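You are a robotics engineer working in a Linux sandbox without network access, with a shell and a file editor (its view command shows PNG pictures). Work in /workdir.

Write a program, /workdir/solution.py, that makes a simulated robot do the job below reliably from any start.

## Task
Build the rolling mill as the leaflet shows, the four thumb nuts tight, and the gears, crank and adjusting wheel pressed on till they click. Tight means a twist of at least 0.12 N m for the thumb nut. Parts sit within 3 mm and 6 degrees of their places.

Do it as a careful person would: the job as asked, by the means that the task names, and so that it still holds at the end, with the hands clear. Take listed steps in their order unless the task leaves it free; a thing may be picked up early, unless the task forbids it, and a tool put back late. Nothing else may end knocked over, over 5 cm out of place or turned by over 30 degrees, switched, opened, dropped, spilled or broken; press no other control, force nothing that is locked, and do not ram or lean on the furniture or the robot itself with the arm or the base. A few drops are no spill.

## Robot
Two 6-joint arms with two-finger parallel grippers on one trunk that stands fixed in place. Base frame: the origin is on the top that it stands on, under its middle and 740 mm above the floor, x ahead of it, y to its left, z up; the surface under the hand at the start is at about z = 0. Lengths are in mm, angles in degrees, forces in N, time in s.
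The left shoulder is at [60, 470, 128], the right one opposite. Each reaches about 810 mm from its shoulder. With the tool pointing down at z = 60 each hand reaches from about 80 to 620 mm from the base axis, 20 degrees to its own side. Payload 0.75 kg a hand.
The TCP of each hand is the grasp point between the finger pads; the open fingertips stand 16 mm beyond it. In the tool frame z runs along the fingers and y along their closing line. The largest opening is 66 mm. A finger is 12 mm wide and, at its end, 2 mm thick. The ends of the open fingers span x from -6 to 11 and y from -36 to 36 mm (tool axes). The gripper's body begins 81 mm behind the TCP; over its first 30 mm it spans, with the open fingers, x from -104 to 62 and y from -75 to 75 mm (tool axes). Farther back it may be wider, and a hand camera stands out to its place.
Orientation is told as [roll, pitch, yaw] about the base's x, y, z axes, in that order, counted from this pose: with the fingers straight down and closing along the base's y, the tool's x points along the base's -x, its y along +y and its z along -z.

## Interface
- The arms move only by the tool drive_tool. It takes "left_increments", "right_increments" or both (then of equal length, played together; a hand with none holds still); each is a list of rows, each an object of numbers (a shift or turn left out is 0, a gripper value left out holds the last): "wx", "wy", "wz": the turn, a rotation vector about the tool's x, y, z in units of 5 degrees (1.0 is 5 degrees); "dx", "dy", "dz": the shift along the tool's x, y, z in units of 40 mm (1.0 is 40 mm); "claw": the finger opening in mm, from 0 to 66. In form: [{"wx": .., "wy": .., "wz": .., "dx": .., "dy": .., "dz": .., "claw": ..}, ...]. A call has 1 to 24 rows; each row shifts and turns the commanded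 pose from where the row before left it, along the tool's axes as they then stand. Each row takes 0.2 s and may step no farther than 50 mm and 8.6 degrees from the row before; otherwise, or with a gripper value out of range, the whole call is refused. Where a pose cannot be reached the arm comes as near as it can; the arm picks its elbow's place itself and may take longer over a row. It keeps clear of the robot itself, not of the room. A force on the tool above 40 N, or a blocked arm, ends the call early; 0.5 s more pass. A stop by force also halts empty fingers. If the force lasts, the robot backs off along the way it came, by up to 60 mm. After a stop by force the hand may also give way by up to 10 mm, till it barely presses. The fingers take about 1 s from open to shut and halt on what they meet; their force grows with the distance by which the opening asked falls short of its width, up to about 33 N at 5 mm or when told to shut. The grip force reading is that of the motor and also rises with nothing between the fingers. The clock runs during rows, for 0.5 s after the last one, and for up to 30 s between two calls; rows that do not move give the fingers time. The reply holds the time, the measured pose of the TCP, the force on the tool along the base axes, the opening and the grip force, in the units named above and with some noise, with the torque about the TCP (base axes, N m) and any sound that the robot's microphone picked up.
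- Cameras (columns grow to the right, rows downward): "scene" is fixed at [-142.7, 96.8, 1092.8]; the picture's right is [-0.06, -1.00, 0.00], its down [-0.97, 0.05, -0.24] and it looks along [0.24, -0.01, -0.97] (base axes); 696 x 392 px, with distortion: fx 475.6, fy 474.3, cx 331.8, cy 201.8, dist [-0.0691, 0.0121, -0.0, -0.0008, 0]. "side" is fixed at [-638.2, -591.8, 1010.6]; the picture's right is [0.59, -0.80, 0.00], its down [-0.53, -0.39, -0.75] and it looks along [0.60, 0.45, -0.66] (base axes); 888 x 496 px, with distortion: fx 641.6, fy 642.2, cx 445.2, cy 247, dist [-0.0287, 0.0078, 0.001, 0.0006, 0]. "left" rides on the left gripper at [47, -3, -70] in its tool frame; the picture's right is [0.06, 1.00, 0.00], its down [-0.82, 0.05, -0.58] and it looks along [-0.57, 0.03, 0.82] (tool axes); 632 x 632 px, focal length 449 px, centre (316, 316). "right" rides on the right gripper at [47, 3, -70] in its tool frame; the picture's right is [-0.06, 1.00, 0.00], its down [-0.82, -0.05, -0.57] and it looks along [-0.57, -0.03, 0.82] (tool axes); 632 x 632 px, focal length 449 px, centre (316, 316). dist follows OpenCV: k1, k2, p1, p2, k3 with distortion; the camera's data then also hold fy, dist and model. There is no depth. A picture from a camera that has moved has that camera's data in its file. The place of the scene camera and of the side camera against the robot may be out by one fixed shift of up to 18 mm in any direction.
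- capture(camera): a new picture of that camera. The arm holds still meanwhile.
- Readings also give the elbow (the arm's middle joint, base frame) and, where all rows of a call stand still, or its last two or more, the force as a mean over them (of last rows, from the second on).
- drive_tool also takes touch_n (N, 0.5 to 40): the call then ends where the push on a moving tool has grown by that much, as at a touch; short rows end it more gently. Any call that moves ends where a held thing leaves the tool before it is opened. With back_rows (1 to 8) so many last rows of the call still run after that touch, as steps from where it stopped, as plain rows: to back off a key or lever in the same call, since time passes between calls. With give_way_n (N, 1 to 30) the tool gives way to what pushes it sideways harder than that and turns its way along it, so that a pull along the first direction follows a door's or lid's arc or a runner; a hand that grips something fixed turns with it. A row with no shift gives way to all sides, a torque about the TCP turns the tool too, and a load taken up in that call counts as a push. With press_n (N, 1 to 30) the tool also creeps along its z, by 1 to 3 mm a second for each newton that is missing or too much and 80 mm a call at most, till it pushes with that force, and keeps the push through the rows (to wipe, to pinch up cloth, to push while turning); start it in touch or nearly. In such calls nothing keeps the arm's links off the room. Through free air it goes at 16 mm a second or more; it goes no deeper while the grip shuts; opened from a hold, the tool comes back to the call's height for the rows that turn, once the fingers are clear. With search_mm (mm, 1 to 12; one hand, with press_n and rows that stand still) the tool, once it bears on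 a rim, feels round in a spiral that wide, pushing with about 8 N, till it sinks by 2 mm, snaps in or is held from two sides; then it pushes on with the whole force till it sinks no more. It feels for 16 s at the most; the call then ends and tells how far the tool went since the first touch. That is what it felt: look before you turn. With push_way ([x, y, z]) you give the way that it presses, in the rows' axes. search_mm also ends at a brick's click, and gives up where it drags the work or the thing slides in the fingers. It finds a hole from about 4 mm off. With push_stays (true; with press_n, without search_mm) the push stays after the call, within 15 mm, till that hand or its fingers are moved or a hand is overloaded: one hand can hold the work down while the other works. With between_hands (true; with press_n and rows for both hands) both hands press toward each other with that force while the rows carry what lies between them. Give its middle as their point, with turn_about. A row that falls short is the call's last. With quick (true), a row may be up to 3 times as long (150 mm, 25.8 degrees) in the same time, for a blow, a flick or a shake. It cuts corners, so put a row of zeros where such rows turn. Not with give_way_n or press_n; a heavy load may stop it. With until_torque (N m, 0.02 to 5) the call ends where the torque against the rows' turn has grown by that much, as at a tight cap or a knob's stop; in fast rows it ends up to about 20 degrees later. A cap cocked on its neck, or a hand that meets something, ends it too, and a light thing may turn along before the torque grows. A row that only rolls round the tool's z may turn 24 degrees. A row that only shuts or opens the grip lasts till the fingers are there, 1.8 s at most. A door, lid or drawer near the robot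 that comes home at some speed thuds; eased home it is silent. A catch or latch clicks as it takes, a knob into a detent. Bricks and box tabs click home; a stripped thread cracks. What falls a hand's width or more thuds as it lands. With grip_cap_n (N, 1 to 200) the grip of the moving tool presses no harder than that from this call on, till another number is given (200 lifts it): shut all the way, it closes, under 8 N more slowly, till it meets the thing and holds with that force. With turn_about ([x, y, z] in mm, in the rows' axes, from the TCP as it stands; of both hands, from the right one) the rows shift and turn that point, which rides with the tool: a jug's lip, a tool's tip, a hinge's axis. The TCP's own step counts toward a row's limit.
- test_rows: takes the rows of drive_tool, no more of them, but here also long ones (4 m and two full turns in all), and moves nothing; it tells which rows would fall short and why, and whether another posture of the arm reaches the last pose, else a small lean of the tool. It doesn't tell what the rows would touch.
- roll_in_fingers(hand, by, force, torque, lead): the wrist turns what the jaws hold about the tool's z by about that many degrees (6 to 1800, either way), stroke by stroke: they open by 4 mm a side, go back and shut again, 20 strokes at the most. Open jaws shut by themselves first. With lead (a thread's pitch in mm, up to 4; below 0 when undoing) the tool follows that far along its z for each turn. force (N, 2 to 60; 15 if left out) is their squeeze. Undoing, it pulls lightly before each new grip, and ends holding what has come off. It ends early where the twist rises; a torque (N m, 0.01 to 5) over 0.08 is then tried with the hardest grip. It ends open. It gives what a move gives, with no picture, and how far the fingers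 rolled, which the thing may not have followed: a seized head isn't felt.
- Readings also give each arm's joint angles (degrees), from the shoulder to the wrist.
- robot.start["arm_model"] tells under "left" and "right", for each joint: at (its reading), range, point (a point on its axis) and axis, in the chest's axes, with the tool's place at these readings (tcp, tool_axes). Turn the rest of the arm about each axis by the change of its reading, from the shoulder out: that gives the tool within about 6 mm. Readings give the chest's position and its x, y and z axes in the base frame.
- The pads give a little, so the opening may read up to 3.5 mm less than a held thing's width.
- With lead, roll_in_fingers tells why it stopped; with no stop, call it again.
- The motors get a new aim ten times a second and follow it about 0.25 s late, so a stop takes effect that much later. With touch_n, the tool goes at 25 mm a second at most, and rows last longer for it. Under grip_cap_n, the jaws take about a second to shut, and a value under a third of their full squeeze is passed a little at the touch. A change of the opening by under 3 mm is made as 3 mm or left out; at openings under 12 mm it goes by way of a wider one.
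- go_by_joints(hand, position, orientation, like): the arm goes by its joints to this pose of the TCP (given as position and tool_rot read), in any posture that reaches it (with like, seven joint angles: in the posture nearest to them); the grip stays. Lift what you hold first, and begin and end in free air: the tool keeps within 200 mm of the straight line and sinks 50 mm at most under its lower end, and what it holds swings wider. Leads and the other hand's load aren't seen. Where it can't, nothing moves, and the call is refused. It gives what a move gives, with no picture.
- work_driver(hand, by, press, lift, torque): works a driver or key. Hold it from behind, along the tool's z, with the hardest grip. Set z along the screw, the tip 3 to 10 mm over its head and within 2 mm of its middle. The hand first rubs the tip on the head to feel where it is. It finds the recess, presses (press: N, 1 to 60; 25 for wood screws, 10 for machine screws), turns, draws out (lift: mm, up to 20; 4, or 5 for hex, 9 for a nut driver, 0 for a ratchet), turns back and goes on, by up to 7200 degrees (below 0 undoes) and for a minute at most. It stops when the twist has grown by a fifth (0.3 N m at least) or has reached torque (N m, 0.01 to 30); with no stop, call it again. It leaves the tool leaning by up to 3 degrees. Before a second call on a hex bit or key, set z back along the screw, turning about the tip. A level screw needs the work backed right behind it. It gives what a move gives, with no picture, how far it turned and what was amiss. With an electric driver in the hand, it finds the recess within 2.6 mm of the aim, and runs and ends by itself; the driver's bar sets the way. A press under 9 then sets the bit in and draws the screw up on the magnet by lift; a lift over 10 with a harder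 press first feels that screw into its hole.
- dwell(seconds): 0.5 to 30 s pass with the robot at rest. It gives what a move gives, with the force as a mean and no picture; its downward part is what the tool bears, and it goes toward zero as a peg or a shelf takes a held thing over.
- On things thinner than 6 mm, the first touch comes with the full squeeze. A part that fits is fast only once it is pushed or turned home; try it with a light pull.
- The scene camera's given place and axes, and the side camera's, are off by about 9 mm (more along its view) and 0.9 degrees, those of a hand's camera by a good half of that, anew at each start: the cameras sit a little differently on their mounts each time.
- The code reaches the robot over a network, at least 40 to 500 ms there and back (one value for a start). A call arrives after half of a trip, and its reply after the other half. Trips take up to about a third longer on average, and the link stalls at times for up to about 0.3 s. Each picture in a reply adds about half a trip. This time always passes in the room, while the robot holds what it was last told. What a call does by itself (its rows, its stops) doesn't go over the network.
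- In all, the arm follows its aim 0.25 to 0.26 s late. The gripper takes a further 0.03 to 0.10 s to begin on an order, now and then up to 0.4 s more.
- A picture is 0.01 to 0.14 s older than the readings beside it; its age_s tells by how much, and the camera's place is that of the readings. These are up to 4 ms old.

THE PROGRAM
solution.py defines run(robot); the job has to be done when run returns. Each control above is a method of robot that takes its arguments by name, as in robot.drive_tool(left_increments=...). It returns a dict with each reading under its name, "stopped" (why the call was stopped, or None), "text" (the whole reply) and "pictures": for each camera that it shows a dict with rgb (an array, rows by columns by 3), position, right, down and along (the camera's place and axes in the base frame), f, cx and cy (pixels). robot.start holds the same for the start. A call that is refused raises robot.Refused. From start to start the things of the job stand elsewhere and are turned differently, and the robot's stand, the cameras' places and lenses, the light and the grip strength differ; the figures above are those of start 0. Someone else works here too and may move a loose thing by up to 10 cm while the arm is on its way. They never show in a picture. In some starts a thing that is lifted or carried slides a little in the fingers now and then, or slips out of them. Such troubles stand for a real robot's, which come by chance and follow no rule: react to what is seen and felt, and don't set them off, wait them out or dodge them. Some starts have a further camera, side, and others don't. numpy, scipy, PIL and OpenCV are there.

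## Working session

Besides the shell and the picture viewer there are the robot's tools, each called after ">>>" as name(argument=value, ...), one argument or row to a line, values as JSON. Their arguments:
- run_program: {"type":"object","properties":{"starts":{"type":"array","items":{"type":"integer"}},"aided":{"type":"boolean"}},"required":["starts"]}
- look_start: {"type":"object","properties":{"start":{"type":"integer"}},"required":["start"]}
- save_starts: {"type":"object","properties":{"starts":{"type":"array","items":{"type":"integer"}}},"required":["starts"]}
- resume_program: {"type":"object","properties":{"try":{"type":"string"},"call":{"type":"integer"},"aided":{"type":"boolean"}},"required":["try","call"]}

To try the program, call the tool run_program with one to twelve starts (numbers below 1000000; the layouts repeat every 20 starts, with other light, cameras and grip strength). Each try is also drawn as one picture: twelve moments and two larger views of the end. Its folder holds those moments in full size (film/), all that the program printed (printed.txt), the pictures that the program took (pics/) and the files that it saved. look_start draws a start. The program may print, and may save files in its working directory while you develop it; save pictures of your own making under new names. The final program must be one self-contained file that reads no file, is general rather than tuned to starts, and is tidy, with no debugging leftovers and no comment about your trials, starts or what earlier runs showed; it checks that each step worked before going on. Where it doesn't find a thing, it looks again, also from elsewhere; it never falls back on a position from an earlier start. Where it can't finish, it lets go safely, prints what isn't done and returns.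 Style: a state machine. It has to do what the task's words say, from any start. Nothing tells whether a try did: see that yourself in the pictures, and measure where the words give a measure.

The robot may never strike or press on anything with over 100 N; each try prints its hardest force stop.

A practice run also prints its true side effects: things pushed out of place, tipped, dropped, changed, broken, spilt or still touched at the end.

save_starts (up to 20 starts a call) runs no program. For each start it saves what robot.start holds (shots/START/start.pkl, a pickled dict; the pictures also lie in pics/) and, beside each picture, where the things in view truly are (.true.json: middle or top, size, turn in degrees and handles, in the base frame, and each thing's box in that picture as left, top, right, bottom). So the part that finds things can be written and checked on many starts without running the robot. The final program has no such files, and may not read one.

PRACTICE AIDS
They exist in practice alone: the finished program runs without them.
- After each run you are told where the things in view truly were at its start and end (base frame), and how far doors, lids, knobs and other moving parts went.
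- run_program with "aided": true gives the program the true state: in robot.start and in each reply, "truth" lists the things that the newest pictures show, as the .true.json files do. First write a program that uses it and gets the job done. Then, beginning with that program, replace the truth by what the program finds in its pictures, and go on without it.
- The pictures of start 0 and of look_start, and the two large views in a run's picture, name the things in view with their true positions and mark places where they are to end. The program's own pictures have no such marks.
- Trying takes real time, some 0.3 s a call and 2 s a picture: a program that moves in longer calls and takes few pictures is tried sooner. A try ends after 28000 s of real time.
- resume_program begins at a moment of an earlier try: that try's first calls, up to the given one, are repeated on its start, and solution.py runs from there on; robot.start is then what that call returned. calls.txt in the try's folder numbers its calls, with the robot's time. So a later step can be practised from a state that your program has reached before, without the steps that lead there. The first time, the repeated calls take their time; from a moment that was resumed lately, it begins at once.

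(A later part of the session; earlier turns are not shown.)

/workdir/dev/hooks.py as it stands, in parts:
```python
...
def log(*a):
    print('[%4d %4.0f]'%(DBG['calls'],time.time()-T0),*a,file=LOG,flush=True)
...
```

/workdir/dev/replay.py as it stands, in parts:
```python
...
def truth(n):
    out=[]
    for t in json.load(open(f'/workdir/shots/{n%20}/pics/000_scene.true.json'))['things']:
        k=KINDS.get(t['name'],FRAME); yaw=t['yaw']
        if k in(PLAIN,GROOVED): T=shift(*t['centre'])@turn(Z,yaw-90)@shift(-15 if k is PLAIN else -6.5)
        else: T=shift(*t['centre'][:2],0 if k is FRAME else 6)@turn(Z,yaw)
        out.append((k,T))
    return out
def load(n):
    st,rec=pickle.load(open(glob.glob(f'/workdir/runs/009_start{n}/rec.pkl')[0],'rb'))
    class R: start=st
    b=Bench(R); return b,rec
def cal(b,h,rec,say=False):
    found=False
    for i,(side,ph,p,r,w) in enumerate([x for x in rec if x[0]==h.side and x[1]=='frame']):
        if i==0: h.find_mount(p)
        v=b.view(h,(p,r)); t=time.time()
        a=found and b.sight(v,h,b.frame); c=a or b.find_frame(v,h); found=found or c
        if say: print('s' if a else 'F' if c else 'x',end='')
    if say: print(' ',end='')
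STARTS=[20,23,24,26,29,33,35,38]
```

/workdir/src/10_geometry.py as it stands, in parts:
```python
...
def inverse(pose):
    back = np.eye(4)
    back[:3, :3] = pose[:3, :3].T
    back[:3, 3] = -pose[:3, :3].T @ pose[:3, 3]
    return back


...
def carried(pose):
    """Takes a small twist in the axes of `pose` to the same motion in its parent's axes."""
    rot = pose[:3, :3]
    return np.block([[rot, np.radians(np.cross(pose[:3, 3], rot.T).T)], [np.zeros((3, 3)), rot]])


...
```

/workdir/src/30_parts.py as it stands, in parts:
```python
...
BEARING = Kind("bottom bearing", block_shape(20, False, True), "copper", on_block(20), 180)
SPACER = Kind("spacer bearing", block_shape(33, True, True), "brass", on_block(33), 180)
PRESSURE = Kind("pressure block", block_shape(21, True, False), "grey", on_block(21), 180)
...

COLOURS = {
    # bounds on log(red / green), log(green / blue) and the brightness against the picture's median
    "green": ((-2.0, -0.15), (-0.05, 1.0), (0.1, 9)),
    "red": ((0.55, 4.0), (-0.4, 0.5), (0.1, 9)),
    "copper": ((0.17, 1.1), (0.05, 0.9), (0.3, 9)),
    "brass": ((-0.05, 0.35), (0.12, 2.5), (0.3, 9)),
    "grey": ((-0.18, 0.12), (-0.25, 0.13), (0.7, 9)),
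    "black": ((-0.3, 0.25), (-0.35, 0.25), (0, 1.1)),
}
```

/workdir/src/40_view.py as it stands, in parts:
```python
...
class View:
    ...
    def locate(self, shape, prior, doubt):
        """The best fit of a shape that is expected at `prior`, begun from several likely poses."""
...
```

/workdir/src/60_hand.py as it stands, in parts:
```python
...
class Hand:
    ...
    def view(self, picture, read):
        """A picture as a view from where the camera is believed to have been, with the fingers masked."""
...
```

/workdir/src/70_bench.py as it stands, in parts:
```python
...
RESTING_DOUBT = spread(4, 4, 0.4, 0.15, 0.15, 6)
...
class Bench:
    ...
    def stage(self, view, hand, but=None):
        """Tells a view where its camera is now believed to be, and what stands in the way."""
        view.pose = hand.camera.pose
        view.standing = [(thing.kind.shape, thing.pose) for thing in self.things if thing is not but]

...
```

```bash
cd /workdir && cat src/60_hand.py src/70_bench.py
```

```text
# ---------------------------------------------------------------- one arm with its gripper and camera

LENS = shift(47, 0, -70) @ turn(Y, -35.1) @ turn(Z, 90)
LENS_SKEW = 3.43
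MOUNT_DOUBT = spread(4, 4, 7, 0.5, 0.5, 0.5)
SLACK_DOUBT = spread(0.5, 0.5, 0.5, 0.12, 0.12, 0.12)
FINGERTIP = 17.0
# A finger's corners: far side at the root, both ends of the tip, and the outer edge that faces the camera.
FINGER = np.array([(-23.6, 6.2, -44), (-1.1, -0.1, 17.6), (7.6, -0.1, 17.6), (8.7, 1.9, 17.6), (15, 15.8, -14)])
BODY = np.array([(x, y, -98, 20) for x in (-18, 8) for y in range(-58, 59, 29)]
                + [(0, 0, -135, 40), (0, 0, -170, 38), (0, 0, -205, 45), (-55, 0, -118, 26), (-88, 0, -118, 30),
                   (49, 0, -72, 14)])
DEADBAND = np.array([0.025, 0.025, 0.035, 0.06, 0.06, 0.12])


class Setback(Exception):
    """A step did not go as planned."""


def finger_corners(width):
    return [(FINGER + [0, width / 2, 0]) * [1, side, 1] for side in (-1, 1)]


class Hand:
    """Moves an arm so that its true pose, not just its command, gets where it is wanted."""

    def __init__(self, robot, side, belief):
        self.robot, self.side = robot, side
        sign = 1 if side == "right" else -1
        self.joints = Joints(belief, sign)
        self.tool = Node(belief, self.joints, np.eye(4), SLACK_DOUBT)
        self.camera = Node(belief, self.tool, turn(Z, sign * LENS_SKEW) @ LENS, MOUNT_DOUBT)
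        self.held = None
        self.heard = ""
        self.note(robot.start)
        self.last_look = self.joints.read
        # A joint comes to rest short of its command by `lead`, and by `play` more in the `sense` it last turned.
        self.lead, self.sense = np.zeros(6), np.zeros(6)
        self.play = np.array([0.28, 0.5, 0.4, 0.15, 0.18, 0.3])
        self.wanted, self.aim = self.joints.read, self.joints.place(self.joints.read)

    def note(self, reply):
        """Takes in the readings of a reply."""
        angles = np.delete(reply[self.side + "_joint angles"], 2)
        pose = shift(*reply[self.side + "_position"])
        pose[:3, :3] = Rotation.from_euler("xyz", reply[self.side + "_tool_rot"], degrees=True).as_matrix()
        self.joints.read = self.refined(angles, pose @ DOWNWARD)
        self.width = reply[self.side + "_grip_width"]
        self.heard += reply["text"]
        return reply

    def refined(self, angles, pose):
        """Joint readings, made as fine as the reading of the tool's pose."""
        now = self.joints.place(angles)
        scale = np.array([1, 1, 1, 2, 2, 2])
        rates = scale[:, None] * (carried(inverse(now)) @ self.joints.screws(angles))
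        return angles + np.linalg.solve(rates.T @ rates + 0.02 * np.eye(6), rates.T @ (scale * to_twist(inverse(now) @ pose)))

    def posture(self, pose, like=None):
        """The readings at which the tool truly has a pose; None where it can't get there."""
        target = pose @ inverse(self.tool.local)
        angles = self.joints.solve(target, False)
        if angles is None:
            return None
        if like is not None:
            angles = self.joints.nearest(target, like)
        elif abs(angles[3]) > 90:
            angles = self.joints.solve(target, True)
        angles = angles - self.joints.local
        free = np.all((angles > JOINT_RANGE[0] + 3) & (angles < JOINT_RANGE[1] - 3)) and angles[2] > 22
        return angles if free else None

    def pose_at(self, posture):
        return self.joints.place(posture + self.joints.local) @ self.tool.local

    def hull(self, width=None):
        """Balls (middle and radius, in the tool's axes) that cover the hand and what it holds."""
        points = []
        for corners in finger_corners(self.width if width is None else width):
            points += [np.linspace(corners[a], corners[b], 6) for a, b in ((1, 0), (3, 4))]
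        if self.held is not None:
            edges = self.held.kind.shape.table[:, :3]
            points.append(apply(self.held.local, edges[::len(edges) // 40]))
        points = np.vstack(points)
        return np.vstack([BODY, np.column_stack([points, np.ones(len(points))])])

    def resume(self, pose):
        """Sends the arm to a pose by an order that is not relative, so that its command is known again."""
        angles = self.posture(pose, self.joints.read)
        if angles is None:
            angles = self.joints.read
        self.aim = self.joints.place(angles)
        orientation = Rotation.from_matrix((self.aim @ DOWNWARD)[:3, :3]).as_euler("xyz", degrees=True)
        self.sense, self.wanted, self.lead = np.sign(angles - self.joints.read), angles, np.zeros(6)
        self.note(self.robot.go_by_joints(hand=self.side, position=self.aim[:3, 3].tolist(),
                                          orientation=orientation.tolist(), like=np.insert(angles, 2, 0).tolist()))
        self.lead = angles - self.joints.read - self.play * self.sense
        self.wanted = self.joints.read

    def drive(self, rows, **options):
        for first in range(0, len(rows), 24):
            reply = self.note(self.robot.drive_tool(**{self.side + "_increments": rows[first:first + 24]}, **options))
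            if reply["stopped"] or "out of reach" in reply["text"]:
                self.aim, self.wanted = self.joints.place(self.joints.read), self.joints.read
                raise Setback(f"the {self.side} arm was stopped: {reply['stopped'] or 'out of reach'}")

    def steer(self, postures, rest=0, claw=None):
        """Plays a path of wanted readings, with each joint's command ahead by its lead and play."""
        rows = []
        for posture in postures:
            step = posture - self.wanted
            moving = np.abs(step) > DEADBAND
            self.sense = np.where(moving, np.sign(step), self.sense)
            self.wanted = np.where(moving, posture, self.wanted)
            rows += self.rows_to(self.joints.place(self.wanted + self.lead + self.play * self.sense))
        if claw is not None:
            rows[0]["claw"] = claw
        self.drive(rows + [{}] * rest)

    def rows_to(self, aim):
        gap, angle = apart(self.aim, aim)
        count = int(max(gap / 49, angle / 8.4)) + 1
        rows = []
        for pose in [between(self.aim, aim, (k + 1) / count) for k in range(count)]:
            twist = to_twist(inverse(self.aim) @ pose) / [40, 40, 40, 5, 5, 5]
            rows.append(dict(zip(("dx", "dy", "dz", "wx", "wy", "wz"), twist.tolist())))
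            self.aim = pose
        return rows

    def catch_up(self, reversed_joints=False):
        """After a move through free air: learns by how much the joints trail their command."""
        error = self.wanted - self.joints.read
        play = np.clip(self.play + 0.4 * error * self.sense * reversed_joints, 0.03, 1.2)
        self.lead = np.clip(self.lead + error - (play - self.play) * self.sense, -6, 6)
        self.play, self.wanted = play, self.joints.read

    def straight(self, goal, step):
        """The postures along the straight way to a pose."""
        start = self.pose_at(self.wanted)
        gap, angle = apart(start, goal)
        count = int(max(gap / step, angle / 6)) + 1
        postures = [self.wanted]
        for k in range(count):
            postures.append(self.posture(between(start, goal, (k + 1) / count), postures[-1]))
            if postures[-1] is None:
                raise Setback(f"a pose is out of the {self.side} arm's reach")
        return postures[1:]

    def glide(self, goal, step=15, claw=None):
        """Goes straight to a pose through free air."""
        self.steer(self.straight(goal, step), rest=1, claw=claw)
        self.catch_up()

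    def settle(self, goal, within=0.4, tries=10):
        """Corrects in small moves till the tool is at a pose; tells how far off it stays."""
        for _ in range(tries):
            gap, angle = apart(self.tool.pose, goal)
            if gap < within and angle < within:
                break
            sense = self.sense
            self.steer(self.straight(goal, 8), rest=1)
            self.catch_up((sense * self.sense < 0) & (gap < 6))
        return apart(self.tool.pose, goal)[0]

    def grip(self, width):
        self.drive([{"claw": float(width)}, {}])

    def snap(self):
        """A picture of this hand's camera, and the joint readings that go with it."""
        picture = self.robot.capture(camera=self.side)["pictures"][self.side]
        pose = shift(*picture["position"])
        pose[:3, :3] = Rotation.from_matrix(np.column_stack([picture[way] for way in ("right", "down", "along")])).as_matrix()
        self.joints.read = self.refined(self.joints.read, pose @ inverse(turn(Z, self.joints.sign * LENS_SKEW) @ LENS))
        return picture, self.joints.read

    def view(self, picture, read):
        """A picture as a view from where the camera is believed to have been, with the fingers masked."""
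        kept = np.exp(-np.abs(read - self.last_look).sum() / 80)
        self.joints.read = self.last_look = read
        self.tool.local = from_twist(kept * to_twist(self.tool.local))
        self.tool.fade(kept, (1 - kept ** 2) * SLACK_DOUBT)
        view = View(picture, self.camera.pose)
        for corners, side in zip(finger_corners(self.width), (-1, 1)):
            outline = view.project(apply(self.tool.pose, np.vstack([corners, corners[-1] + [0, side * 80, 0]])))
            below = [[outline[-1, 0], 1500], outline[0] + 3 * (outline[0] - outline[1])]
            polygon = np.vstack([outline, below]).astype(np.int32)
            cv2.fillPoly(view.blind, [polygon], 1)
            cv2.polylines(view.blind, [polygon], True, 1, 9)
        return view

    def find_mount(self, picture):
        """Learns from the outline of the open fingers how the camera sits on the gripper."""
        fingers = Shape(2.0)
        for corners in finger_corners(self.width):
            for a, b in ((0, 1), (1, 2), (3, 4)):
                fingers.line(corners[a], corners[b])
        view = View(picture, self.camera.pose)
        _, known, noise = self.tool.belief.relation(self.camera, self.tool)
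        fit = view.locate(fingers, self.tool.pose, known + noise)
        if fit.score > 0.6:
            self.tool.belief.learn(self.camera, self.tool, fit)
        return fit.score > 0.6


# ---------------------------------------------------------------- the bench: looking and getting about

RESTING_DOUBT = spread(4, 4, 0.4, 0.15, 0.15, 6)
MARGIN = 14.0
ELBOW_ROOM = 552.0
STOCK = {"left": {BEARING: 2, SPACER: 2, PRESSURE: 2, YOKE: 1},
         "right": {CRANK: 1, NUT: 4, WHEEL: 1, GEAR: 2, GROOVED: 1, PLAIN: 1}}


def fixtures():
    """The robot's mast and arm bases, and the room that is left to the leaflet behind the work."""
    mast, bases, leaflet = Shape(), Shape(), Shape()
    mast.rods += [(2, np.array([15.0, 0, 0]), 110, 50), (2, np.array([0.0, 0, 110]), 600, 40)]
    for y in (-470, 470):
        bases.rods += [(2, np.array([60.0, y, 0]), 25, 100), (2, np.array([60.0, y, 25]), 140, 60)]
    for z in range(0, 250, 50):
        leaflet.solid((325 + 0.4 * z, -190, z), (480, 300, z + 50))
    return mast, bases, leaflet


def viewpoint(target, distance, bearing, tilt=0.0):
    """The tool's pose from which the camera sees `target` just beyond the fingertips, looking toward `bearing`."""
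    sight = apply(LENS, distance * unit(np.array([0, -0.2, 1])))
    return shift(*target) @ turn(Z, bearing) @ turn(Y, -tilt) @ DOWNWARD @ shift(*-sight)


class Bench:
    """The things on the bench, and the two hands that look at them and move among them."""

    def __init__(self, robot):
        self.belief = Belief()
        self.hands = {side: Hand(robot, side, self.belief) for side in ("left", "right")}
        self.fixtures = fixtures()
        self.frame = None
        self.things = []

    def view(self, hand, shot=None):
        return hand.view(*(shot or hand.snap()))

    def stage(self, view, hand, but=None):
        """Tells a view where its camera is now believed to be, and what stands in the way."""
        view.pose = hand.camera.pose
        view.standing = [(thing.kind.shape, thing.pose) for thing in self.things if thing is not but]

    def sight(self, view, hand, thing, least=0.5):
        """Finds a thing near where it is expected and learns from it; None if the view doesn't show that place."""
        self.stage(view, hand, thing)
        _, known, noise = self.belief.relation(hand.camera, thing)
        fit = view.locate(thing.kind.shape, thing.pose, known + noise + spread(0.3, 0.3, 0.3, 0.1, 0.1, 0.1))
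        if fit.seen < 100:
            return None
        if fit.score > least:
            self.belief.learn(hand.camera, thing, fit)
        return fit.score > least

    def discover(self, view, hand, kind, low, high, headings, count=1, level=TRAY_FLOOR, doubt=RESTING_DOUBT):
        """Fits for up to `count` parts of a kind that are not yet among the known things."""
        self.stage(view, hand)
        fits = []
        for pose in view.search(kind, low, high, level, headings, 3 + 3 * count):
            lens = carried(inverse(pose))
            rates = lens @ self.belief.rates(hand.camera)
            fit = view.fit(kind.shape, pose, doubt + rates @ self.belief.doubt @ rates.T, blurs=(6, 5, 4, 3, 2, 1.5, 1, 1, 0.8))
            spots = apply(fit.pose, np.array(kind.spots))
            if fit.score > 0.52 and fit.seen > 120 and view.coloured(kind.colour, spots).mean() > 0.7:
                fits.append(fit)
        taken = [thing.pose for thing in self.things]
        found = []
        for fit in sorted(fits, key=lambda fit: -fit.score):
            if len(found) < count and all(apart(fit.pose, pose)[0] > 19 for pose in taken):
                found.append(fit)
                taken.append(fit.pose)
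        return found

    def admit(self, hand, kind, fit, level=TRAY_FLOOR, doubt=RESTING_DOUBT):
        """Makes a fit a known thing."""
        pose = shift(*fit.pose[:2, 3], level + kind.rest) @ turn(Z, heading(fit.pose))
        thing = Thing(self.belief, kind, pose, doubt + spread(30, 30, 0, 0, 0, 0))
        self.things.append(thing)
        self.belief.learn(hand.camera, thing, fit)
        return thing

    def loose(self, kind):
        return [thing for thing in self.things if thing.kind is kind and thing.parent is None]

    def clearances(self, hand, postures, hull, but=None):
        """For each posture, how far a hull stays from each obstacle."""
        chains = [hand.joints.chain(posture + hand.joints.local) for posture in postures]
        points, radii = np.array([apply(chain[-1], hull[:, :3]) for chain in chains]), hull[:, 3]
        columns = [ELBOW_ROOM - np.abs([chain[2][1, 3] for chain in chains]), np.min(points[..., 2] - radii, axis=1) - TRAY_FLOOR]
        obstacles = [(shape, np.eye(4)) for shape in self.fixtures]
        obstacles += [(thing.kind.shape, thing.pose) for thing in self.things if thing not in (hand.held, but)]
        for shape, pose in obstacles:
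            columns.append(np.min(shape.distance(apply(inverse(pose), points)) - radii, axis=1))
        return np.column_stack(columns)

    def crowding(self, hand, pose, hull=None, but=None):
        """How badly a pose falls short of keeping clear of everything; infinite if it can't be reached."""
        posture = hand.posture(pose)
        if posture is None:
            return np.inf
        gaps = self.clearances(hand, [posture], hand.hull() if hull is None else hull, but)
        return np.sum(np.maximum(MARGIN - gaps, 0) ** 2)

    def route(self, hand, goal):
        """Postures from here to a pose, along the lowest of several arches that keeps clear."""
        first, last, hull = hand.wanted, hand.posture(goal), hand.hull()
        if last is None:
            raise Setback(f"a pose is out of the {hand.side} arm's reach")
        needed = np.minimum(self.clearances(hand, [first, last], hull).min(axis=0) - 1, MARGIN)

        def stops(shares):
            yield 0, []
            for height, share in itertools.product((35, 80, 140), shares):
                posture = first + share * (last - first)
                posture = hand.posture(raised(hand.pose_at(posture), height), posture)
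                if posture is not None:
                    yield height + 40, [posture]

        best = np.inf, None
        for (_, early), (_, late) in sorted(itertools.product(stops((0.15, 0, 0.35)), stops((0.85, 1, 0.6))),
                                            key=lambda pair: pair[0][0] + pair[1][0]):
            corners, path = [first] + early + late + [last], []
            for a, b in zip(corners, corners[1:]):
                gap, angle = apart(hand.pose_at(a), hand.pose_at(b))
                path += list(np.linspace(a, b, int(max(gap / 24, angle / 7, np.abs(b - a).max() / 7)) + 2)[1:])
            shortfall = np.maximum(needed - self.clearances(hand, path, hull).min(axis=0), 0).sum()
            if shortfall < best[0]:
                best = shortfall, path
            if shortfall == 0:
                break
        return best[1]

    def travel(self, hand, goal, claw=None):
        hand.steer(self.route(hand, goal), rest=2, claw=claw)
        hand.catch_up()

    def bearing(self, hand, target):
        return np.degrees(np.arctan2(*(target - hand.joints.shoulder)[1::-1]))

    def park(self, hand):
        self.travel(hand, shift(310, -400 * hand.joints.sign, 230) @ DOWNWARD)

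    def look_from(self, hand, target, distance, bearing, tilt=0.0):
        """A picture of a place from a given side; None where the hand can't go."""
        pose = viewpoint(target, distance, bearing, tilt)
        if self.crowding(hand, pose) > 0:
            return None
        self.travel(hand, pose)
        return hand.snap()

    def find_frame(self, view, hand):
        """Finds the frame in a view of an arm whose errors are still unknown."""
        self.stage(view, hand, self.frame)
        fits = []
        for pose in view.search(PLINTH, (40, -130), (330, 170), 0, range(-180, 0, 6), 6):
            rates = carried(inverse(pose)) @ self.belief.rates(hand.camera)
            doubt = RESTING_DOUBT + rates @ self.belief.doubt @ rates.T
            rough = view.fit(PLINTH.shape, pose, doubt, blurs=(10, 8, 6, 5, 4, 3, 2, 2))
            fits.append(view.fit(FRAME.shape, pose, doubt, rough.pose, blurs=(6, 5, 4, 3, 2, 1.5, 1, 1, 0.8)))
        best = max(fits, key=lambda fit: fit.score, default=None)
        if best is None or best.score < 0.5 or best.seen < 600:
            return False
        if self.frame is None:
            self.frame = self.admit(hand, FRAME, best, level=0, doubt=spread(0, 0, 0.3, 0.1, 0.1, 20))
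        else:
            self.belief.learn(hand.camera, self.frame, best)
        return True

    def calibrate(self, hand):
        """Looks at the frame from several sides, which tells its place and the arm's errors."""
        target, shots, mounted, found = np.array([165.0, 25, 50]), [], False, False
        for distance, swing, tilt in ((310, 0, 0), (280, 0, 25), (250, -35, -10), (250, 35, -10), (230, -75, 0),
                                      (230, 75, 0), (200, 0, 12)):
            shot = self.look_from(hand, target, distance, self.bearing(hand, target) + swing, tilt)
            if shot is None:
                continue
            mounted = mounted or hand.find_mount(shot[0])
            view = self.view(hand, shot)
            if (found and self.sight(view, hand, self.frame)) or self.find_frame(view, hand):
                found, target = True, apply(self.frame.pose, 65 * Z)
                shots.append(shot)
        if len(shots) < 3:
            raise Setback(f"the {hand.side} camera does not find the frame")

    def take_stock(self, hand):
        """Looks over a hand's tray till its parts are all found."""
        side = -hand.joints.sign
        low, high = np.sort([(-30, 110 * side), (340, 380 * side)], axis=0)
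        for x, bearing in ((190, 0), (100, 0), (200, -35 * side), (90, -60 * side)):
            shot = self.look_from(hand, np.array([x, 235 * side, 15]), 270, bearing, -22)
            if shot is None:
                continue
            view = self.view(hand, shot)
            for thing in self.things:
                self.sight(view, hand, thing)
            for kind, count in STOCK[hand.side].items():
                missing = count - len(self.loose(kind))
                for fit in self.discover(view, hand, kind, low, high, usual_headings(kind), missing) if missing else ():
                    self.admit(hand, kind, fit)


def usual_headings(kind):
    return range(-114, -65, 6) if kind.period >= 180 else range(0, int(kind.period) + 1, 6)
```

```bash
cd /workdir && cat dev/hooks.py dev/x_collect.py dev/replay.py dev/base.py dev/build.py dev/mont.py; ls runs; ls runs/009_start20; cat shots/0/pics/*scene*.true.json | head -c 3500
```

```text
# ======== dev hooks
import time, pickle, traceback, os
np.set_printoptions(precision=2,suppress=True,linewidth=200)
LOG=open('log.txt','w'); T0=time.time(); DBG=dict(n=0,view=None,truth=None,calls=0,items=[],shots=[])
def log(*a):
    print('[%4d %4.0f]'%(DBG['calls'],time.time()-T0),*a,file=LOG,flush=True)
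class Spy:
    def __init__(s,r): s._r=r; s.start=r.start; s.Refused=r.Refused; DBG['truth']=r.start.get('truth')
    def __getattr__(s,n):
        f=getattr(s._r,n)
        def g(**k):
            DBG['calls']+=1
            r=f(**k)
            if r.get('truth'): DBG['truth']=r['truth']
            extra=[l for l in r['text'].splitlines() if not l.startswith(('t:','left_','right_','chest','left joints','right joints','truth'))]
            if extra and n!='capture': log('  <%s>'%n,' | '.join(extra)[:400])
            DBG['last']=r
            return r
        return g
def flush_view():
    v=DBG['view']
    if v is None: return
    im=cv2.resize((255*(v.rgb/255.)**.7).astype(np.uint8),None,fx=1.5,fy=1.5,interpolation=cv2.INTER_CUBIC)
    for c in cv2.findContours(v.blind,cv2.RETR_LIST,cv2.CHAIN_APPROX_SIMPLE)[0]: cv2.polylines(im,[(c*1.5).astype(np.int32)],True,(0,80,255),1)
    for px,t in DBG['items']:
        for u,k in zip(px,t):
            q=(u+.5)*1.5-.5; cv2.circle(im,(int(q[0]*8),int(q[1]*8)),5,(0,255,0) if k>.5 else (255,0,255),-1,cv2.LINE_8,3)
    cv2.imwrite('v%04d.jpg'%v.call,im[::-1,::-1,::-1],[1,88]); DBG['items']=[]; DBG['view']=None
def mark(v,shape,pose):
    P,A,rows=v.visible(shape,pose)
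    if len(P):
        px,n,_,_=v.linearise(pose,P,A); DBG['items'].append((px,v.match(px,n,shape.table[rows,13],.8)[1]))
def wrap(cls,name):
    def deco(fn):
        old=getattr(cls,name); setattr(cls,name,lambda *a,**k: fn(old,*a,**k)); return fn
    return deco
@wrap(Hand,'view')
def _(old,self,*a):
    flush_view(); v=old(self,*a); v.call=DBG['calls']; DBG['view']=v; return v
@wrap(View,'locate')
def _(old,self,shape,prior,doubt):
    f=old(self,shape,prior,doubt); DBG['fit']=f; DBG['prior']=prior
    if self is DBG['view'] and f.seen>=100: mark(self,shape,f.pose)
    return f
@wrap(Bench,'sight')
def _(old,self,view,hand,thing,*a,**k):
    r=old(self,view,hand,thing,*a,**k); f=DBG['fit']
    if r is not None: log('   sight',hand.side[0],thing.kind.name,r,'%.2f %4.0f'%(f.score,f.seen),to_twist(inverse(DBG['prior'])@f.pose))
    return r
@wrap(Bench,'admit')
def _(old,self,hand,kind,fit,*a,**k):
    mark(DBG['view'],kind.shape,fit.pose); t=old(self,hand,kind,fit,*a,**k)
    log('   admit',kind.name,'%.2f %4.0f'%(fit.score,fit.seen),t.pose[:3,3],'%.1f'%heading(t.pose)); return t
@wrap(Hand,'settle')
def _(old,self,goal,*a,**k):
    c=DBG['calls']; g0=to_twist(inverse(goal)@self.tool.pose); r=old(self,goal,*a,**k)
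    log('   settle',self.side[0],g0,'->',to_twist(inverse(goal)@self.tool.pose),DBG['calls']-c,'calls; play',self.play,'lead',self.lead); return r
@wrap(Bench,'travel')
def _(old,self,hand,goal,*a,**k):
    r=old(self,hand,goal,*a,**k); log('   travel',hand.side[0],goal[:3,3],'off',to_twist(inverse(goal)@hand.tool.pose),'q',hand.joints.read.round(0)); return r
def dev_run(robot,main):
    try: main(Spy(robot))
    except Exception:
        log(traceback.format_exc()); print(traceback.format_exc()[-900:])
    finally: flush_view(); print('real %.0f s, %d calls'%(time.time()-T0,DBG['calls']))
REC=[]
@wrap(Hand,'snap')
def _(old,self):
    p,r=old(self); REC.append((self.side,DBG.get('phase'),p,r,self.width)); return p,r
def main(robot):
    b=Bench(robot); L,R=b.hands['left'],b.hands['right']
    b.discover=lambda *a,**k: []
    for h in (L,R): h.resume(raised(h.tool.pose,20))
    b.park(L)
    try:
      for h in (R,L):
        DBG['phase']='frame'
        try: b.calibrate(h)
        except Setback as e: print(e)
        DBG['phase']='tray'; b.take_stock(h)
        if h is R: b.park(h)
    finally: pickle.dump((robot.start,REC),open('rec.pkl','wb'))
def run(robot): dev_run(robot,main)
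exec(open('/workdir/dev/base.py').read()); src('10','20','30','40','50','55','60','70')
import json,glob
KINDS={k.name:k for k in (BEARING,SPACER,PRESSURE,PLAIN,GROOVED,YOKE,NUT,GEAR,CRANK,WHEEL,FRAME)}
def truth(n):
    out=[]
    for t in json.load(open(f'/workdir/shots/{n%20}/pics/000_scene.true.json'))['things']:
        k=KINDS.get(t['name'],FRAME); yaw=t['yaw']
        if k in(PLAIN,GROOVED): T=shift(*t['centre'])@turn(Z,yaw-90)@shift(-15 if k is PLAIN else -6.5)
        else: T=shift(*t['centre'][:2],0 if k is FRAME else 6)@turn(Z,yaw)
        out.append((k,T))
    return out
def load(n):
    st,rec=pickle.load(open(glob.glob(f'/workdir/runs/009_start{n}/rec.pkl')[0],'rb'))
    class R: start=st
    b=Bench(R); return b,rec
def cal(b,h,rec,say=False):
    found=False
    for i,(side,ph,p,r,w) in enumerate([x for x in rec if x[0]==h.side and x[1]=='frame']):
        if i==0: h.find_mount(p)
        v=b.view(h,(p,r)); t=time.time()
        a=found and b.sight(v,h,b.frame); c=a or b.find_frame(v,h); found=found or c
        if say: print('s' if a else 'F' if c else 'x',end='')
    if say: print(' ',end='')
STARTS=[20,23,24,26,29,33,35,38]
import dataclasses, functools, itertools, pickle, sys, time, os
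import cv2, numpy as np
from scipy.spatial.transform import Rotation
np.set_printoptions(precision=2,suppress=True,linewidth=170)
def src(*names):
    import glob
    for n in names:
        f=glob.glob(f'/workdir/src/{n}_*.py')[0]; exec(compile(open(f).read(),f,'exec'),globals())
exec(open('/workdir/dev/show.py').read())
def overlay(v,items,s=3,margin=14,size=None,flip=True):
    """crop around the shapes, with edge points drawn"""
    U=[];Tr=[]
    for sh,T in items:
        P,A,rows=v.visible(sh,T)
        if len(P)==0: continue
        px,n,_,_=v.linearise(T,P,A); o,t=v.match(px,n,sh.table[rows,13],.8); U.append(px);Tr.append(t)
    if not U: return np.zeros((50,50,3),np.uint8)
    U=np.vstack(U);Tr=np.concatenate(Tr)
    lo=np.maximum(U.min(0)-margin,0).astype(int);hi=np.minimum(U.max(0)+margin,v.size).astype(int)
    if size: s=size/(hi-lo).max()
    im=gam(cv2.resize(v.rgb[lo[1]:hi[1],lo[0]:hi[0]],None,fx=s,fy=s,interpolation=cv2.INTER_CUBIC))
    for u,t in zip(U,Tr):
        q=(u-lo+.5)*s-.5; cv2.circle(im,(int(q[0]*8),int(q[1]*8)),6,(0,255,0) if t>.5 else (255,0,255),-1,cv2.LINE_8,3)
    return im[::-1,::-1].copy() if flip else im
"""build.py [dev files...]: src/* (+ dev hooks) -> solution.py"""
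import glob,sys
s=''.join(open(f).read().rstrip()+'\n\n\n' for f in sorted(glob.glob('/workdir/src/*.py')))
for f in sys.argv[1:]: s+=open('/workdir/dev/'+f).read()+'\n\n'
open('/workdir/solution.py','w').write(s.rstrip()+'\n')
print(len(s.splitlines()),'lines')
import sys,cv2,numpy as np,glob,os
# mont.py out cols scale files...
out,cols,sc=sys.argv[1],int(sys.argv[2]),float(sys.argv[3])
ims=[]
for f in sys.argv[4:]:
    im=cv2.imread(f)
    im=cv2.resize(im,None,fx=sc,fy=sc,interpolation=cv2.INTER_AREA if sc<1 else cv2.INTER_CUBIC)
    if os.environ.get('ROT'): im=im[::-1,::-1].copy()
    cv2.putText(im,os.path.basename(f)[:-4],(3,12),0,0.45,(0,255,255),1)
    ims.append(im)
H=max(i.shape[0] for i in ims);W=max(i.shape[1] for i in ims)
ims=[cv2.copyMakeBorder(i,0,H-i.shape[0],0,W-i.shape[1],0) for i in ims]
while len(ims)%cols: ims.append(ims[0]*0)
cv2.imwrite(out,np.vstack([np.hstack(ims[i:i+cols]) for i in range(0,len(ims),cols)]))
002_start3
003_start0
004_start8
005_start8
006_start8
007_start8
008_start0
008_start1
009_start20
009_start23
009_start24
009_start26
009_start29
009_start33
009_start35
009_start38
calls.txt
film
film.png
log.txt
pics
printed.txt
rec.pkl
solution.py
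v0005.jpg
v0007.jpg
v0009.jpg
v0012.jpg
v0014.jpg
v0016.jpg
v0018.jpg
v0021.jpg
v0023.jpg
v0025.jpg
v0027.jpg
v0030.jpg
v0032.jpg
v0034.jpg
v0036.jpg
{"time_s": 0.0, "things": [{"name": "mill frame", "centre": [129.0, 60.0, 73.0], "size": [124.0, 110.0, 145.0], "yaw": -80.0, "tilt": 0, "foot_top_z": [0.0, 145.0], "box": [313, 155, 375, 217]}, {"name": "bottom bearing", "centre": [68.0, 297.0, 16.0], "size": [18.0, 60.0, 20.0], "yaw": -90.0, "tilt": 0, "foot_top_z": [6.0, 26.0], "box": [236, 204, 245, 232]}, {"name": "bottom bearing", "centre": [153.0, 297.0, 16.0], "size": [18.0, 60.0, 20.0], "yaw": -90.0, "tilt": 0, "foot_top_z": [6.0, 26.0], "box": [236, 168, 245, 195]}, {"name": "spacer bearing", "centre": [68.0, 245.0, 23.0], "size": [18.0, 60.0, 33.0], "yaw": -90.0, "tilt": 0, "foot_top_z": [6.0, 39.0], "box": [258, 202, 268, 231]}, {"name": "spacer bearing", "centre": [153.0, 245.0, 23.0], "size": [18.0, 60.0, 33.0], "yaw": -90.0, "tilt": 0, "foot_top_z": [6.0, 39.0], "box": [258, 165, 267, 194]}, {"name": "pressure block", "centre": [67.0, 193.0, 17.0], "size": [18.0, 60.0, 21.0], "yaw": -90.0, "tilt": 0, "foot_top_z": [6.0, 27.0], "box": [281, 202, 291, 230]}, {"name": "pressure block", "centre": [152.0, 193.0, 17.0], "size": [18.0, 60.0, 21.0], "yaw": -90.0, "tilt": 0, "foot_top_z": [6.0, 27.0], "box": [281, 166, 290, 194]}, {"name": "plain roller", "centre": [210.0, -248.0, 22.0], "size": [32.0, 32.0, 134.0], "yaw": -5.0, "tilt": 90, "foot_top_z": [5.0, 39.0], "box": [444, 140, 502, 156]}, {"name": "grooved roller", "centre": [276.0, -246.0, 22.0], "size": [32.0, 32.0, 117.0], "yaw": -5.0, "tilt": 90, "foot_top_z": [5.0, 39.0], "box": [444, 114, 493, 129]}, {"name": "yoke", "centre": [234.0, 244.0, 22.0], "size": [98.0, 60.0, 32.0], "yaw": -90.0, "tilt": 0, "foot_top_z":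 [6.0, 38.0], "box": [242, 135, 285, 161]}, {"name": "thumb nut", "centre": [36.0, -149.0, 13.0], "size": [21.0, 21.0, 14.0], "yaw": -95.0, "tilt": 0, "foot_top_z": [6.0, 20.0], "box": [432, 218, 443, 229]}, {"name": "thumb nut", "centre": [31.0, -201.0, 13.0], "size": [21.0, 21.0, 14.0], "yaw": -95.0, "tilt": 0, "foot_top_z": [6.0, 20.0], "box": [455, 219, 465, 230]}, {"name": "thumb nut", "centre": [26.0, -252.0, 13.0], "size": [21.0, 21.0, 14.0], "yaw": -95.0, "tilt": 0, "foot_top_z": [6.0, 20.0], "box": [477, 221, 489, 231]}, {"name": "thumb nut", "centre": [21.0, -304.0, 13.0], "size": [21.0, 21.0, 14.0], "yaw": -95.0, "tilt": 0, "foot_top_z": [6.0, 20.0], "box": [500, 222, 511, 231]}, {"name": "gear", "centre": [151.0, -163.0, 13.0], "size": [32.0, 32.0, 14.0], "yaw": -95.0, "tilt": 0, "foot_top_z": [6.0, 20.0], "box": [431, 168, 447, 183]}, {"name": "gear", "centre": [145.0, -229.0, 13.0], "size": [32.0, 32.0, 14.0], "yaw": -95.0, "tilt": 0, "foot_top_z": [6.0, 20.0], "box": [459, 169, 475, 184]}]}
```

View /workdir/start0/pics/000_side.png

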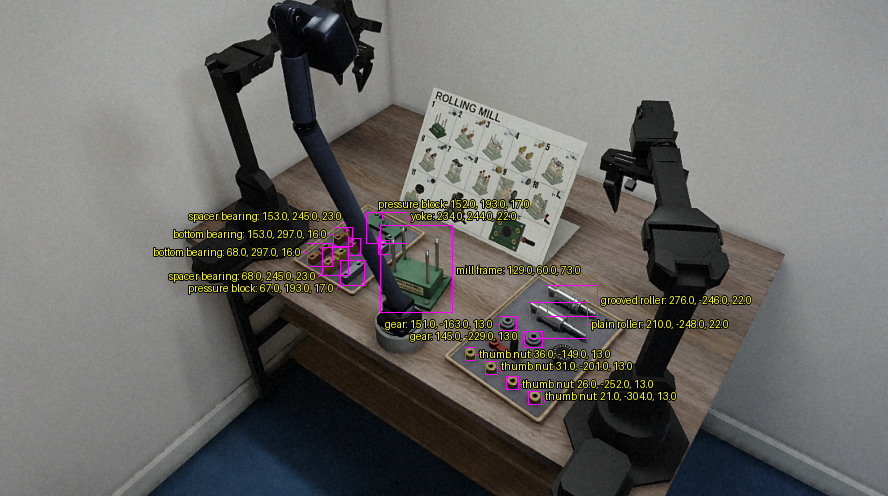

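```bash
cd /workdir && cat runs/009_start20/log.txt | cut -c1-170 | head -50; python3 dev/mont.py /tmp/m.png 3 0.55 runs/009_start20/v0007.jpg runs/009_start20/v0014.jpg runs/009_start20/v0016.jpg runs/009_start20/v0025.jpg runs/009_start20/v0032.jpg runs/009_start20/v0034.jpg; ls pics | head -50
```

```text
[   3    3]    travel l [310. 400. 230.] off [ 1.5  0.7 -4.3  0.4 -0.4 -0.5] q [ 15. -19. 109.   0.  90.  16.]
[   4    7]    travel r [148.8  -51.35 263.66] off [ 1.9   2.46  3.66  0.    0.2  -0.38] q [ 78.  14.  65.   0. 101.  -0.]
[   5   18]    admit frame 0.76 2230 [131.62  56.32  -0.  ] -82.1
[   6   23]    travel r [112.95 -80.88 205.89] off [-7.32 -1.37 -4.87  0.13 -0.2  -0.27] q [ 82.  -8. 106.   1.  56.  -0.]
[   7   26]    sight r frame True 0.74 2833 [-0.29 -3.89 -0.62 -1.14  0.32  0.14]
[   8   29]    travel r [176.2   37.98 205.42] off [ 2.19 -1.16  5.46 -0.35 -0.01  0.63] q [ 77.  38.  38.   1. 103. -77.]
[   9   31]    sight r frame True 0.72 2756 [-0.77  0.65  0.92  0.03  0.19  0.06]
[  11   37]    travel r [ 198.92 -235.    202.36] off [ 1.41 -0.49 -2.68 -0.34 -0.82 -0.57] q [ 48.  -8. 106.  17.  95.  49.]
[  13   40]    travel r [ 108.92 -235.    202.36] off [-1.25 -1.06 -0.13 -0.54 -0.24 -0.32] q [ 62. -18. 116.  21.  90.  63.]
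[  15   44]    travel r [ 207.31 -229.88  202.36] off [-0.8   2.21  2.33  0.41  0.89  0.51] q [ 54.  -0.  99.   9. 102.  22.]
[  17   48]    travel r [  94.46 -227.27  202.36] off [ 0.24  2.4  -3.3  -0.07 -0.56 -0.24] q [ 78.  -8. 106.   8. 101.  20.]
[  18   49]    sight r frame True 0.77 1310 [ 0.55 -1.31 -0.49  0.06  0.16  0.06]
[  19   52]    travel r [ 310. -400.  230.] off [ 2.61 -2.66  0.68  0.09 -0.01 -0.06] q [ 15. -20. 110.   1.  88.  17.]
[  20   56]    travel l [147.08 100.96 263.66] off [ 0.53 -0.36  5.66 -0.1   0.8   0.18] q [77.  5. 79. -0. 98. -0.]
[  22   66]    travel l [135.71  81.01 230.67] off [-1.99  0.2  -0.47 -0.04 -0.31 -0.26] q [ 81.  14.  73.  -8. 103. -34.]
[  23   68]    sight l frame True 0.63 2277 [ 0.61  0.61  0.59  0.13 -0.25  0.05]
[  24   71]    travel l [111.09  75.76 230.67] off [-1.    0.85  0.62 -0.27  0.31  0.14] q [ 80.  14.  73.   3. 103.  37.]
[  25   73]    sight l frame True 0.62 2413 [-0.68 -0.3   0.34  0.13  0.17 -0.03]
[  26   77]    travel l [172.31  76.47 205.43] off [-0.15  2.45 -0.49 -0.38 -0.03 -0.14] q [ 74.  10.  82.  -2.  89. -79.]
[  27   80]    sight l frame True 0.65 2563 [ 1.36  0.14 -0.24 -0.12 -0.17  0.01]
[  29   86]    travel l [198.92 235.   202.36] off [ 1.26  2.17 -0.97  0.23 -0.29 -0.16] q [ 48.  -8. 107.  14.  97.  50.]
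[  30   87]    sight l frame True 0.67  871 [ 1.23 -1.14  0.61 -0.04 -0.57 -0.04]
[  31   89]    travel l [108.92 235.   202.36] off [ 0.37 -2.02 -0.05  0.21 -0.23  0.14] q [ 63. -17. 116.  17.  92.  63.]
[  32   91]    sight l frame True 0.73  492 [-0.   -0.38 -0.26 -0.03 -0.2  -0.  ]
[  33   93]    travel l [207.31 229.88 202.36] off [-1.09  1.56  1.55 -0.17  0.64 -0.02] q [ 53.  -1. 100.   5. 104.  21.]
[  34   95]    sight l frame True 0.72  198 [-0.1   0.22 -0.53  0.04 -0.09  0.  ]
[  35   97]    travel l [ 94.46 227.27 202.36] off [-0.9   0.2  -0.73  0.28 -0.7   0.15] q [ 77.  -8. 107.   4. 102.  19.]
[  36   99]    sight l frame True 0.66 2290 [-0.37  0.79  0.21  0.19  0.19 -0.02]
a.png
b.png
leaf.png
m0.png
m12.png
m18.png
m6.png
```

View /tmp/m.png

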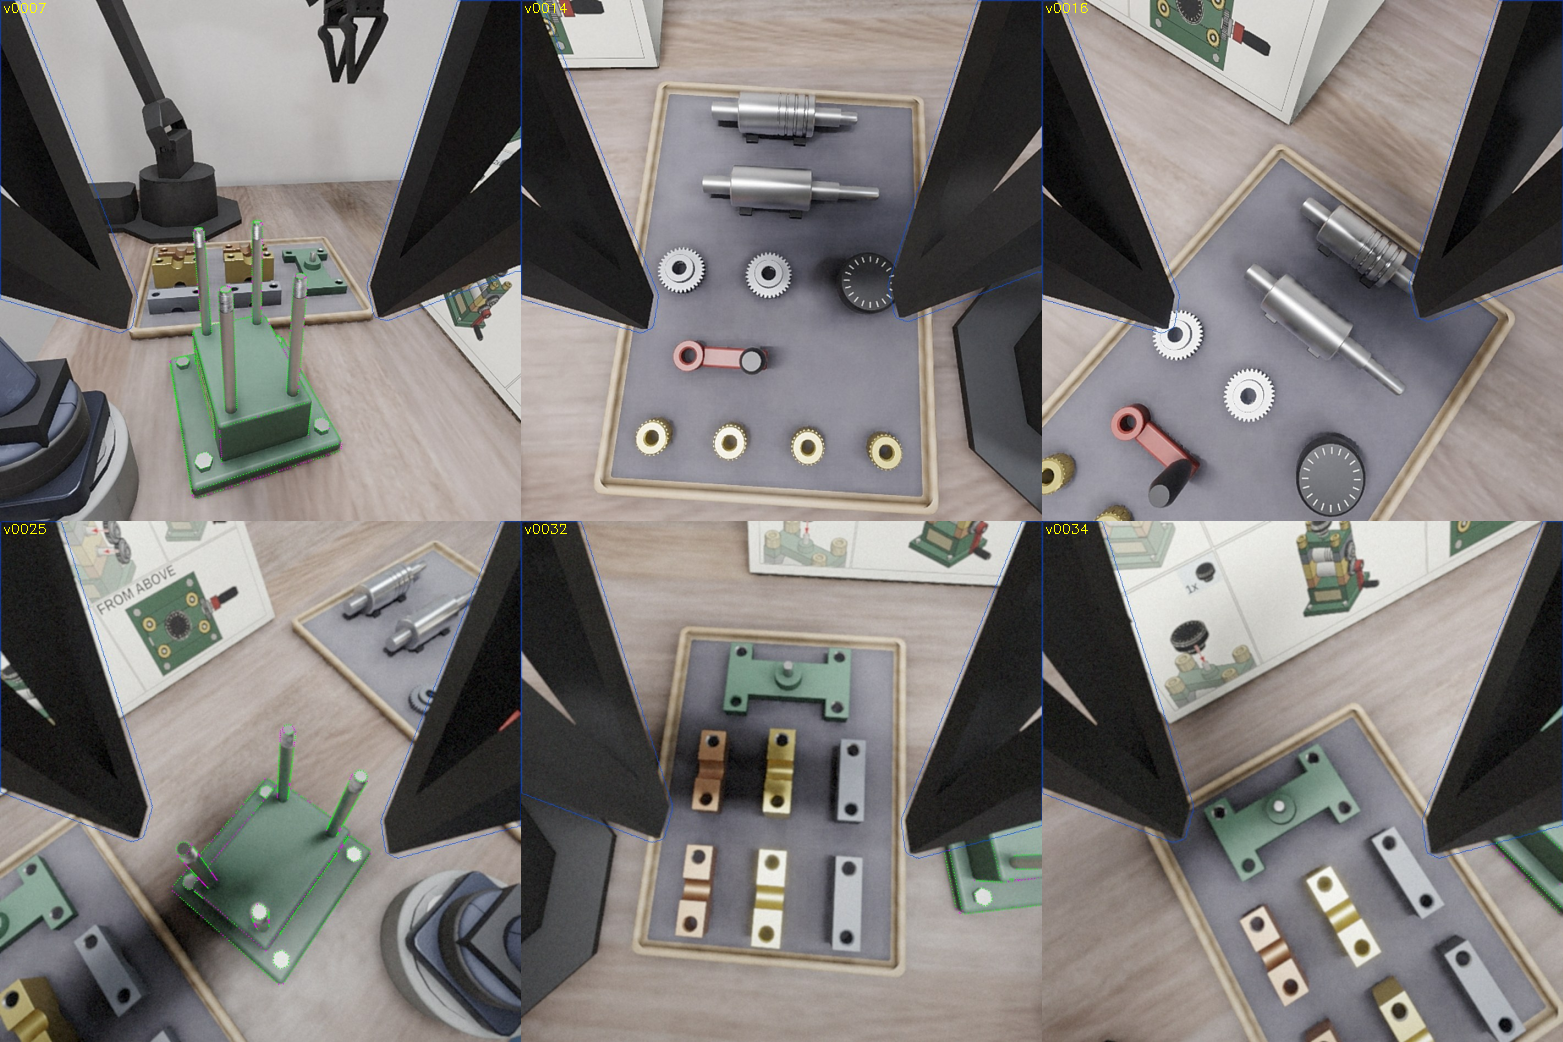

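```bash
cd /workdir && python3 - <<'E'
import re
p='src/30_parts.py'; s=open(p).read()
i=s.index('COLOURS = {')
s=s[:i]+'''COLOURS = {
    # bounds on log(red / green), log(green / blue) and the brightness against the picture's median
    "green": ((-2.0, -0.1), (-0.05, 1.0), (0.1, 9)),
    "red": ((0.15, 4.0), (-0.4, 0.35), (0.3, 9)),
    "copper": ((0.02, 1.1), (0.03, 0.9), (0.3, 9)),
    "brass": ((-0.06, 0.4), (-0.01, 2.5), (0.3, 9)),
    "grey": ((-0.18, 0.15), (-0.25, 0.13), (0.3, 9)),
    "black": ((-0.3, 0.25), (-0.35, 0.25), (0, 1.1)),
}
'''
open(p,'w').write(s)
E
cat > /tmp/t1.py <<'E'
exec(open('/workdir/dev/replay.py').read())
BL=(BEARING,SPACER,PRESSURE)
for n in STARTS[int(sys.argv[1])::2]:
    b,rec=load(n)
    for side in ('right','left'):
        h=b.hands[side]; cal(b,h,rec)
    h=b.hands['left']
    for sd,ph,p,r,w in [x for x in rec if x[0]=='left' and x[1]=='tray'][:2]:
        v=b.view(h,(p,r)); b.stage(v,h); row=[]
        for k,T in truth(n):
            if k not in BL: continue
            sc=[]
            for k2 in BL:
                rates=carried(inverse(T))@b.belief.rates(h.camera); d=RESTING_DOUBT+rates@b.belief.doubt@rates.T
                f=v.locate(k2.shape,T,d); sc.append(f.score if f.seen>120 else 0)
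            if max(sc)>0:
                i=BL.index(k); row.append('%s %.2f/%.2f'%(k.name[0],sc[i],max(sc[:i]+sc[i+1:])))
        print(n,' | '.join(row))
E
(python3 /tmp/t1.py 0 > /tmp/o0 & python3 /tmp/t1.py 1 > /tmp/o1; wait; cat /tmp/o0 /tmp/o1)
```

```text
20 b 0.70/0.61 | b 0.72/0.63 | s 0.77/0.64 | s 0.78/0.60 | p 0.62/0.61 | p 0.49/0.53
20 b 0.72/0.61 | b 0.70/0.58 | s 0.79/0.64 | s 0.77/0.63 | p 0.56/0.52 | p 0.63/0.56
24 b 0.73/0.59 | b 0.73/0.68 | s 0.62/0.75 | s 0.83/0.74 | p 0.69/0.49 | p 0.70/0.53
24 b 0.71/0.61 | b 0.71/0.59 | s 0.84/0.73 | s 0.78/0.69 | p 0.75/0.54 | p 0.76/0.57
29 b 0.71/0.73 | b 0.80/0.68 | s 0.80/0.63 | s 0.82/0.73 | p 0.71/0.69 | p 0.78/0.60
29 b 0.80/0.68 | b 0.77/0.65 | s 0.86/0.74 | s 0.84/0.70 | p 0.76/0.58 | p 0.80/0.62
35 b 0.72/0.70 | b 0.80/0.69 | s 0.77/0.67 | s 0.84/0.76 | p 0.75/0.73 | p 0.56/0.59
35 b 0.78/0.65 | b 0.80/0.67 | s 0.85/0.76 | s 0.83/0.74 | p 0.79/0.62 | p 0.77/0.62
23 b 0.70/0.66 | b 0.79/0.65 | s 0.74/0.60 | s 0.85/0.69 | p 0.00/0.41 | p 0.82/0.62
23 b 0.78/0.63 | b 0.75/0.62 | s 0.85/0.69 | s 0.83/0.66 | p 0.82/0.64 | p 0.80/0.63
26 b 0.73/0.71 | b 0.71/0.61 | s 0.72/0.00 | s 0.73/0.66 | p 0.78/0.53
26 b 0.73/0.64 | b 0.70/0.62 | s 0.82/0.67 | s 0.80/0.65 | p 0.73/0.55 | p 0.79/0.59
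33 b 0.73/0.69 | b 0.78/0.70 | s 0.82/0.70 | s 0.82/0.68 | p 0.74/0.59 | p 0.76/0.57
33 b 0.77/0.71 | b 0.75/0.68 | s 0.84/0.69 | s 0.82/0.68 | p 0.76/0.55 | p 0.79/0.60
38 b 0.64/0.62 | b 0.71/0.59 | s 0.71/0.00 | s 0.83/0.61 | p 0.74/0.56
38 b 0.71/0.58 | b 0.71/0.57 | s 0.83/0.61 | s 0.81/0.62 | p 0.71/0.57 | p 0.70/0.56
```

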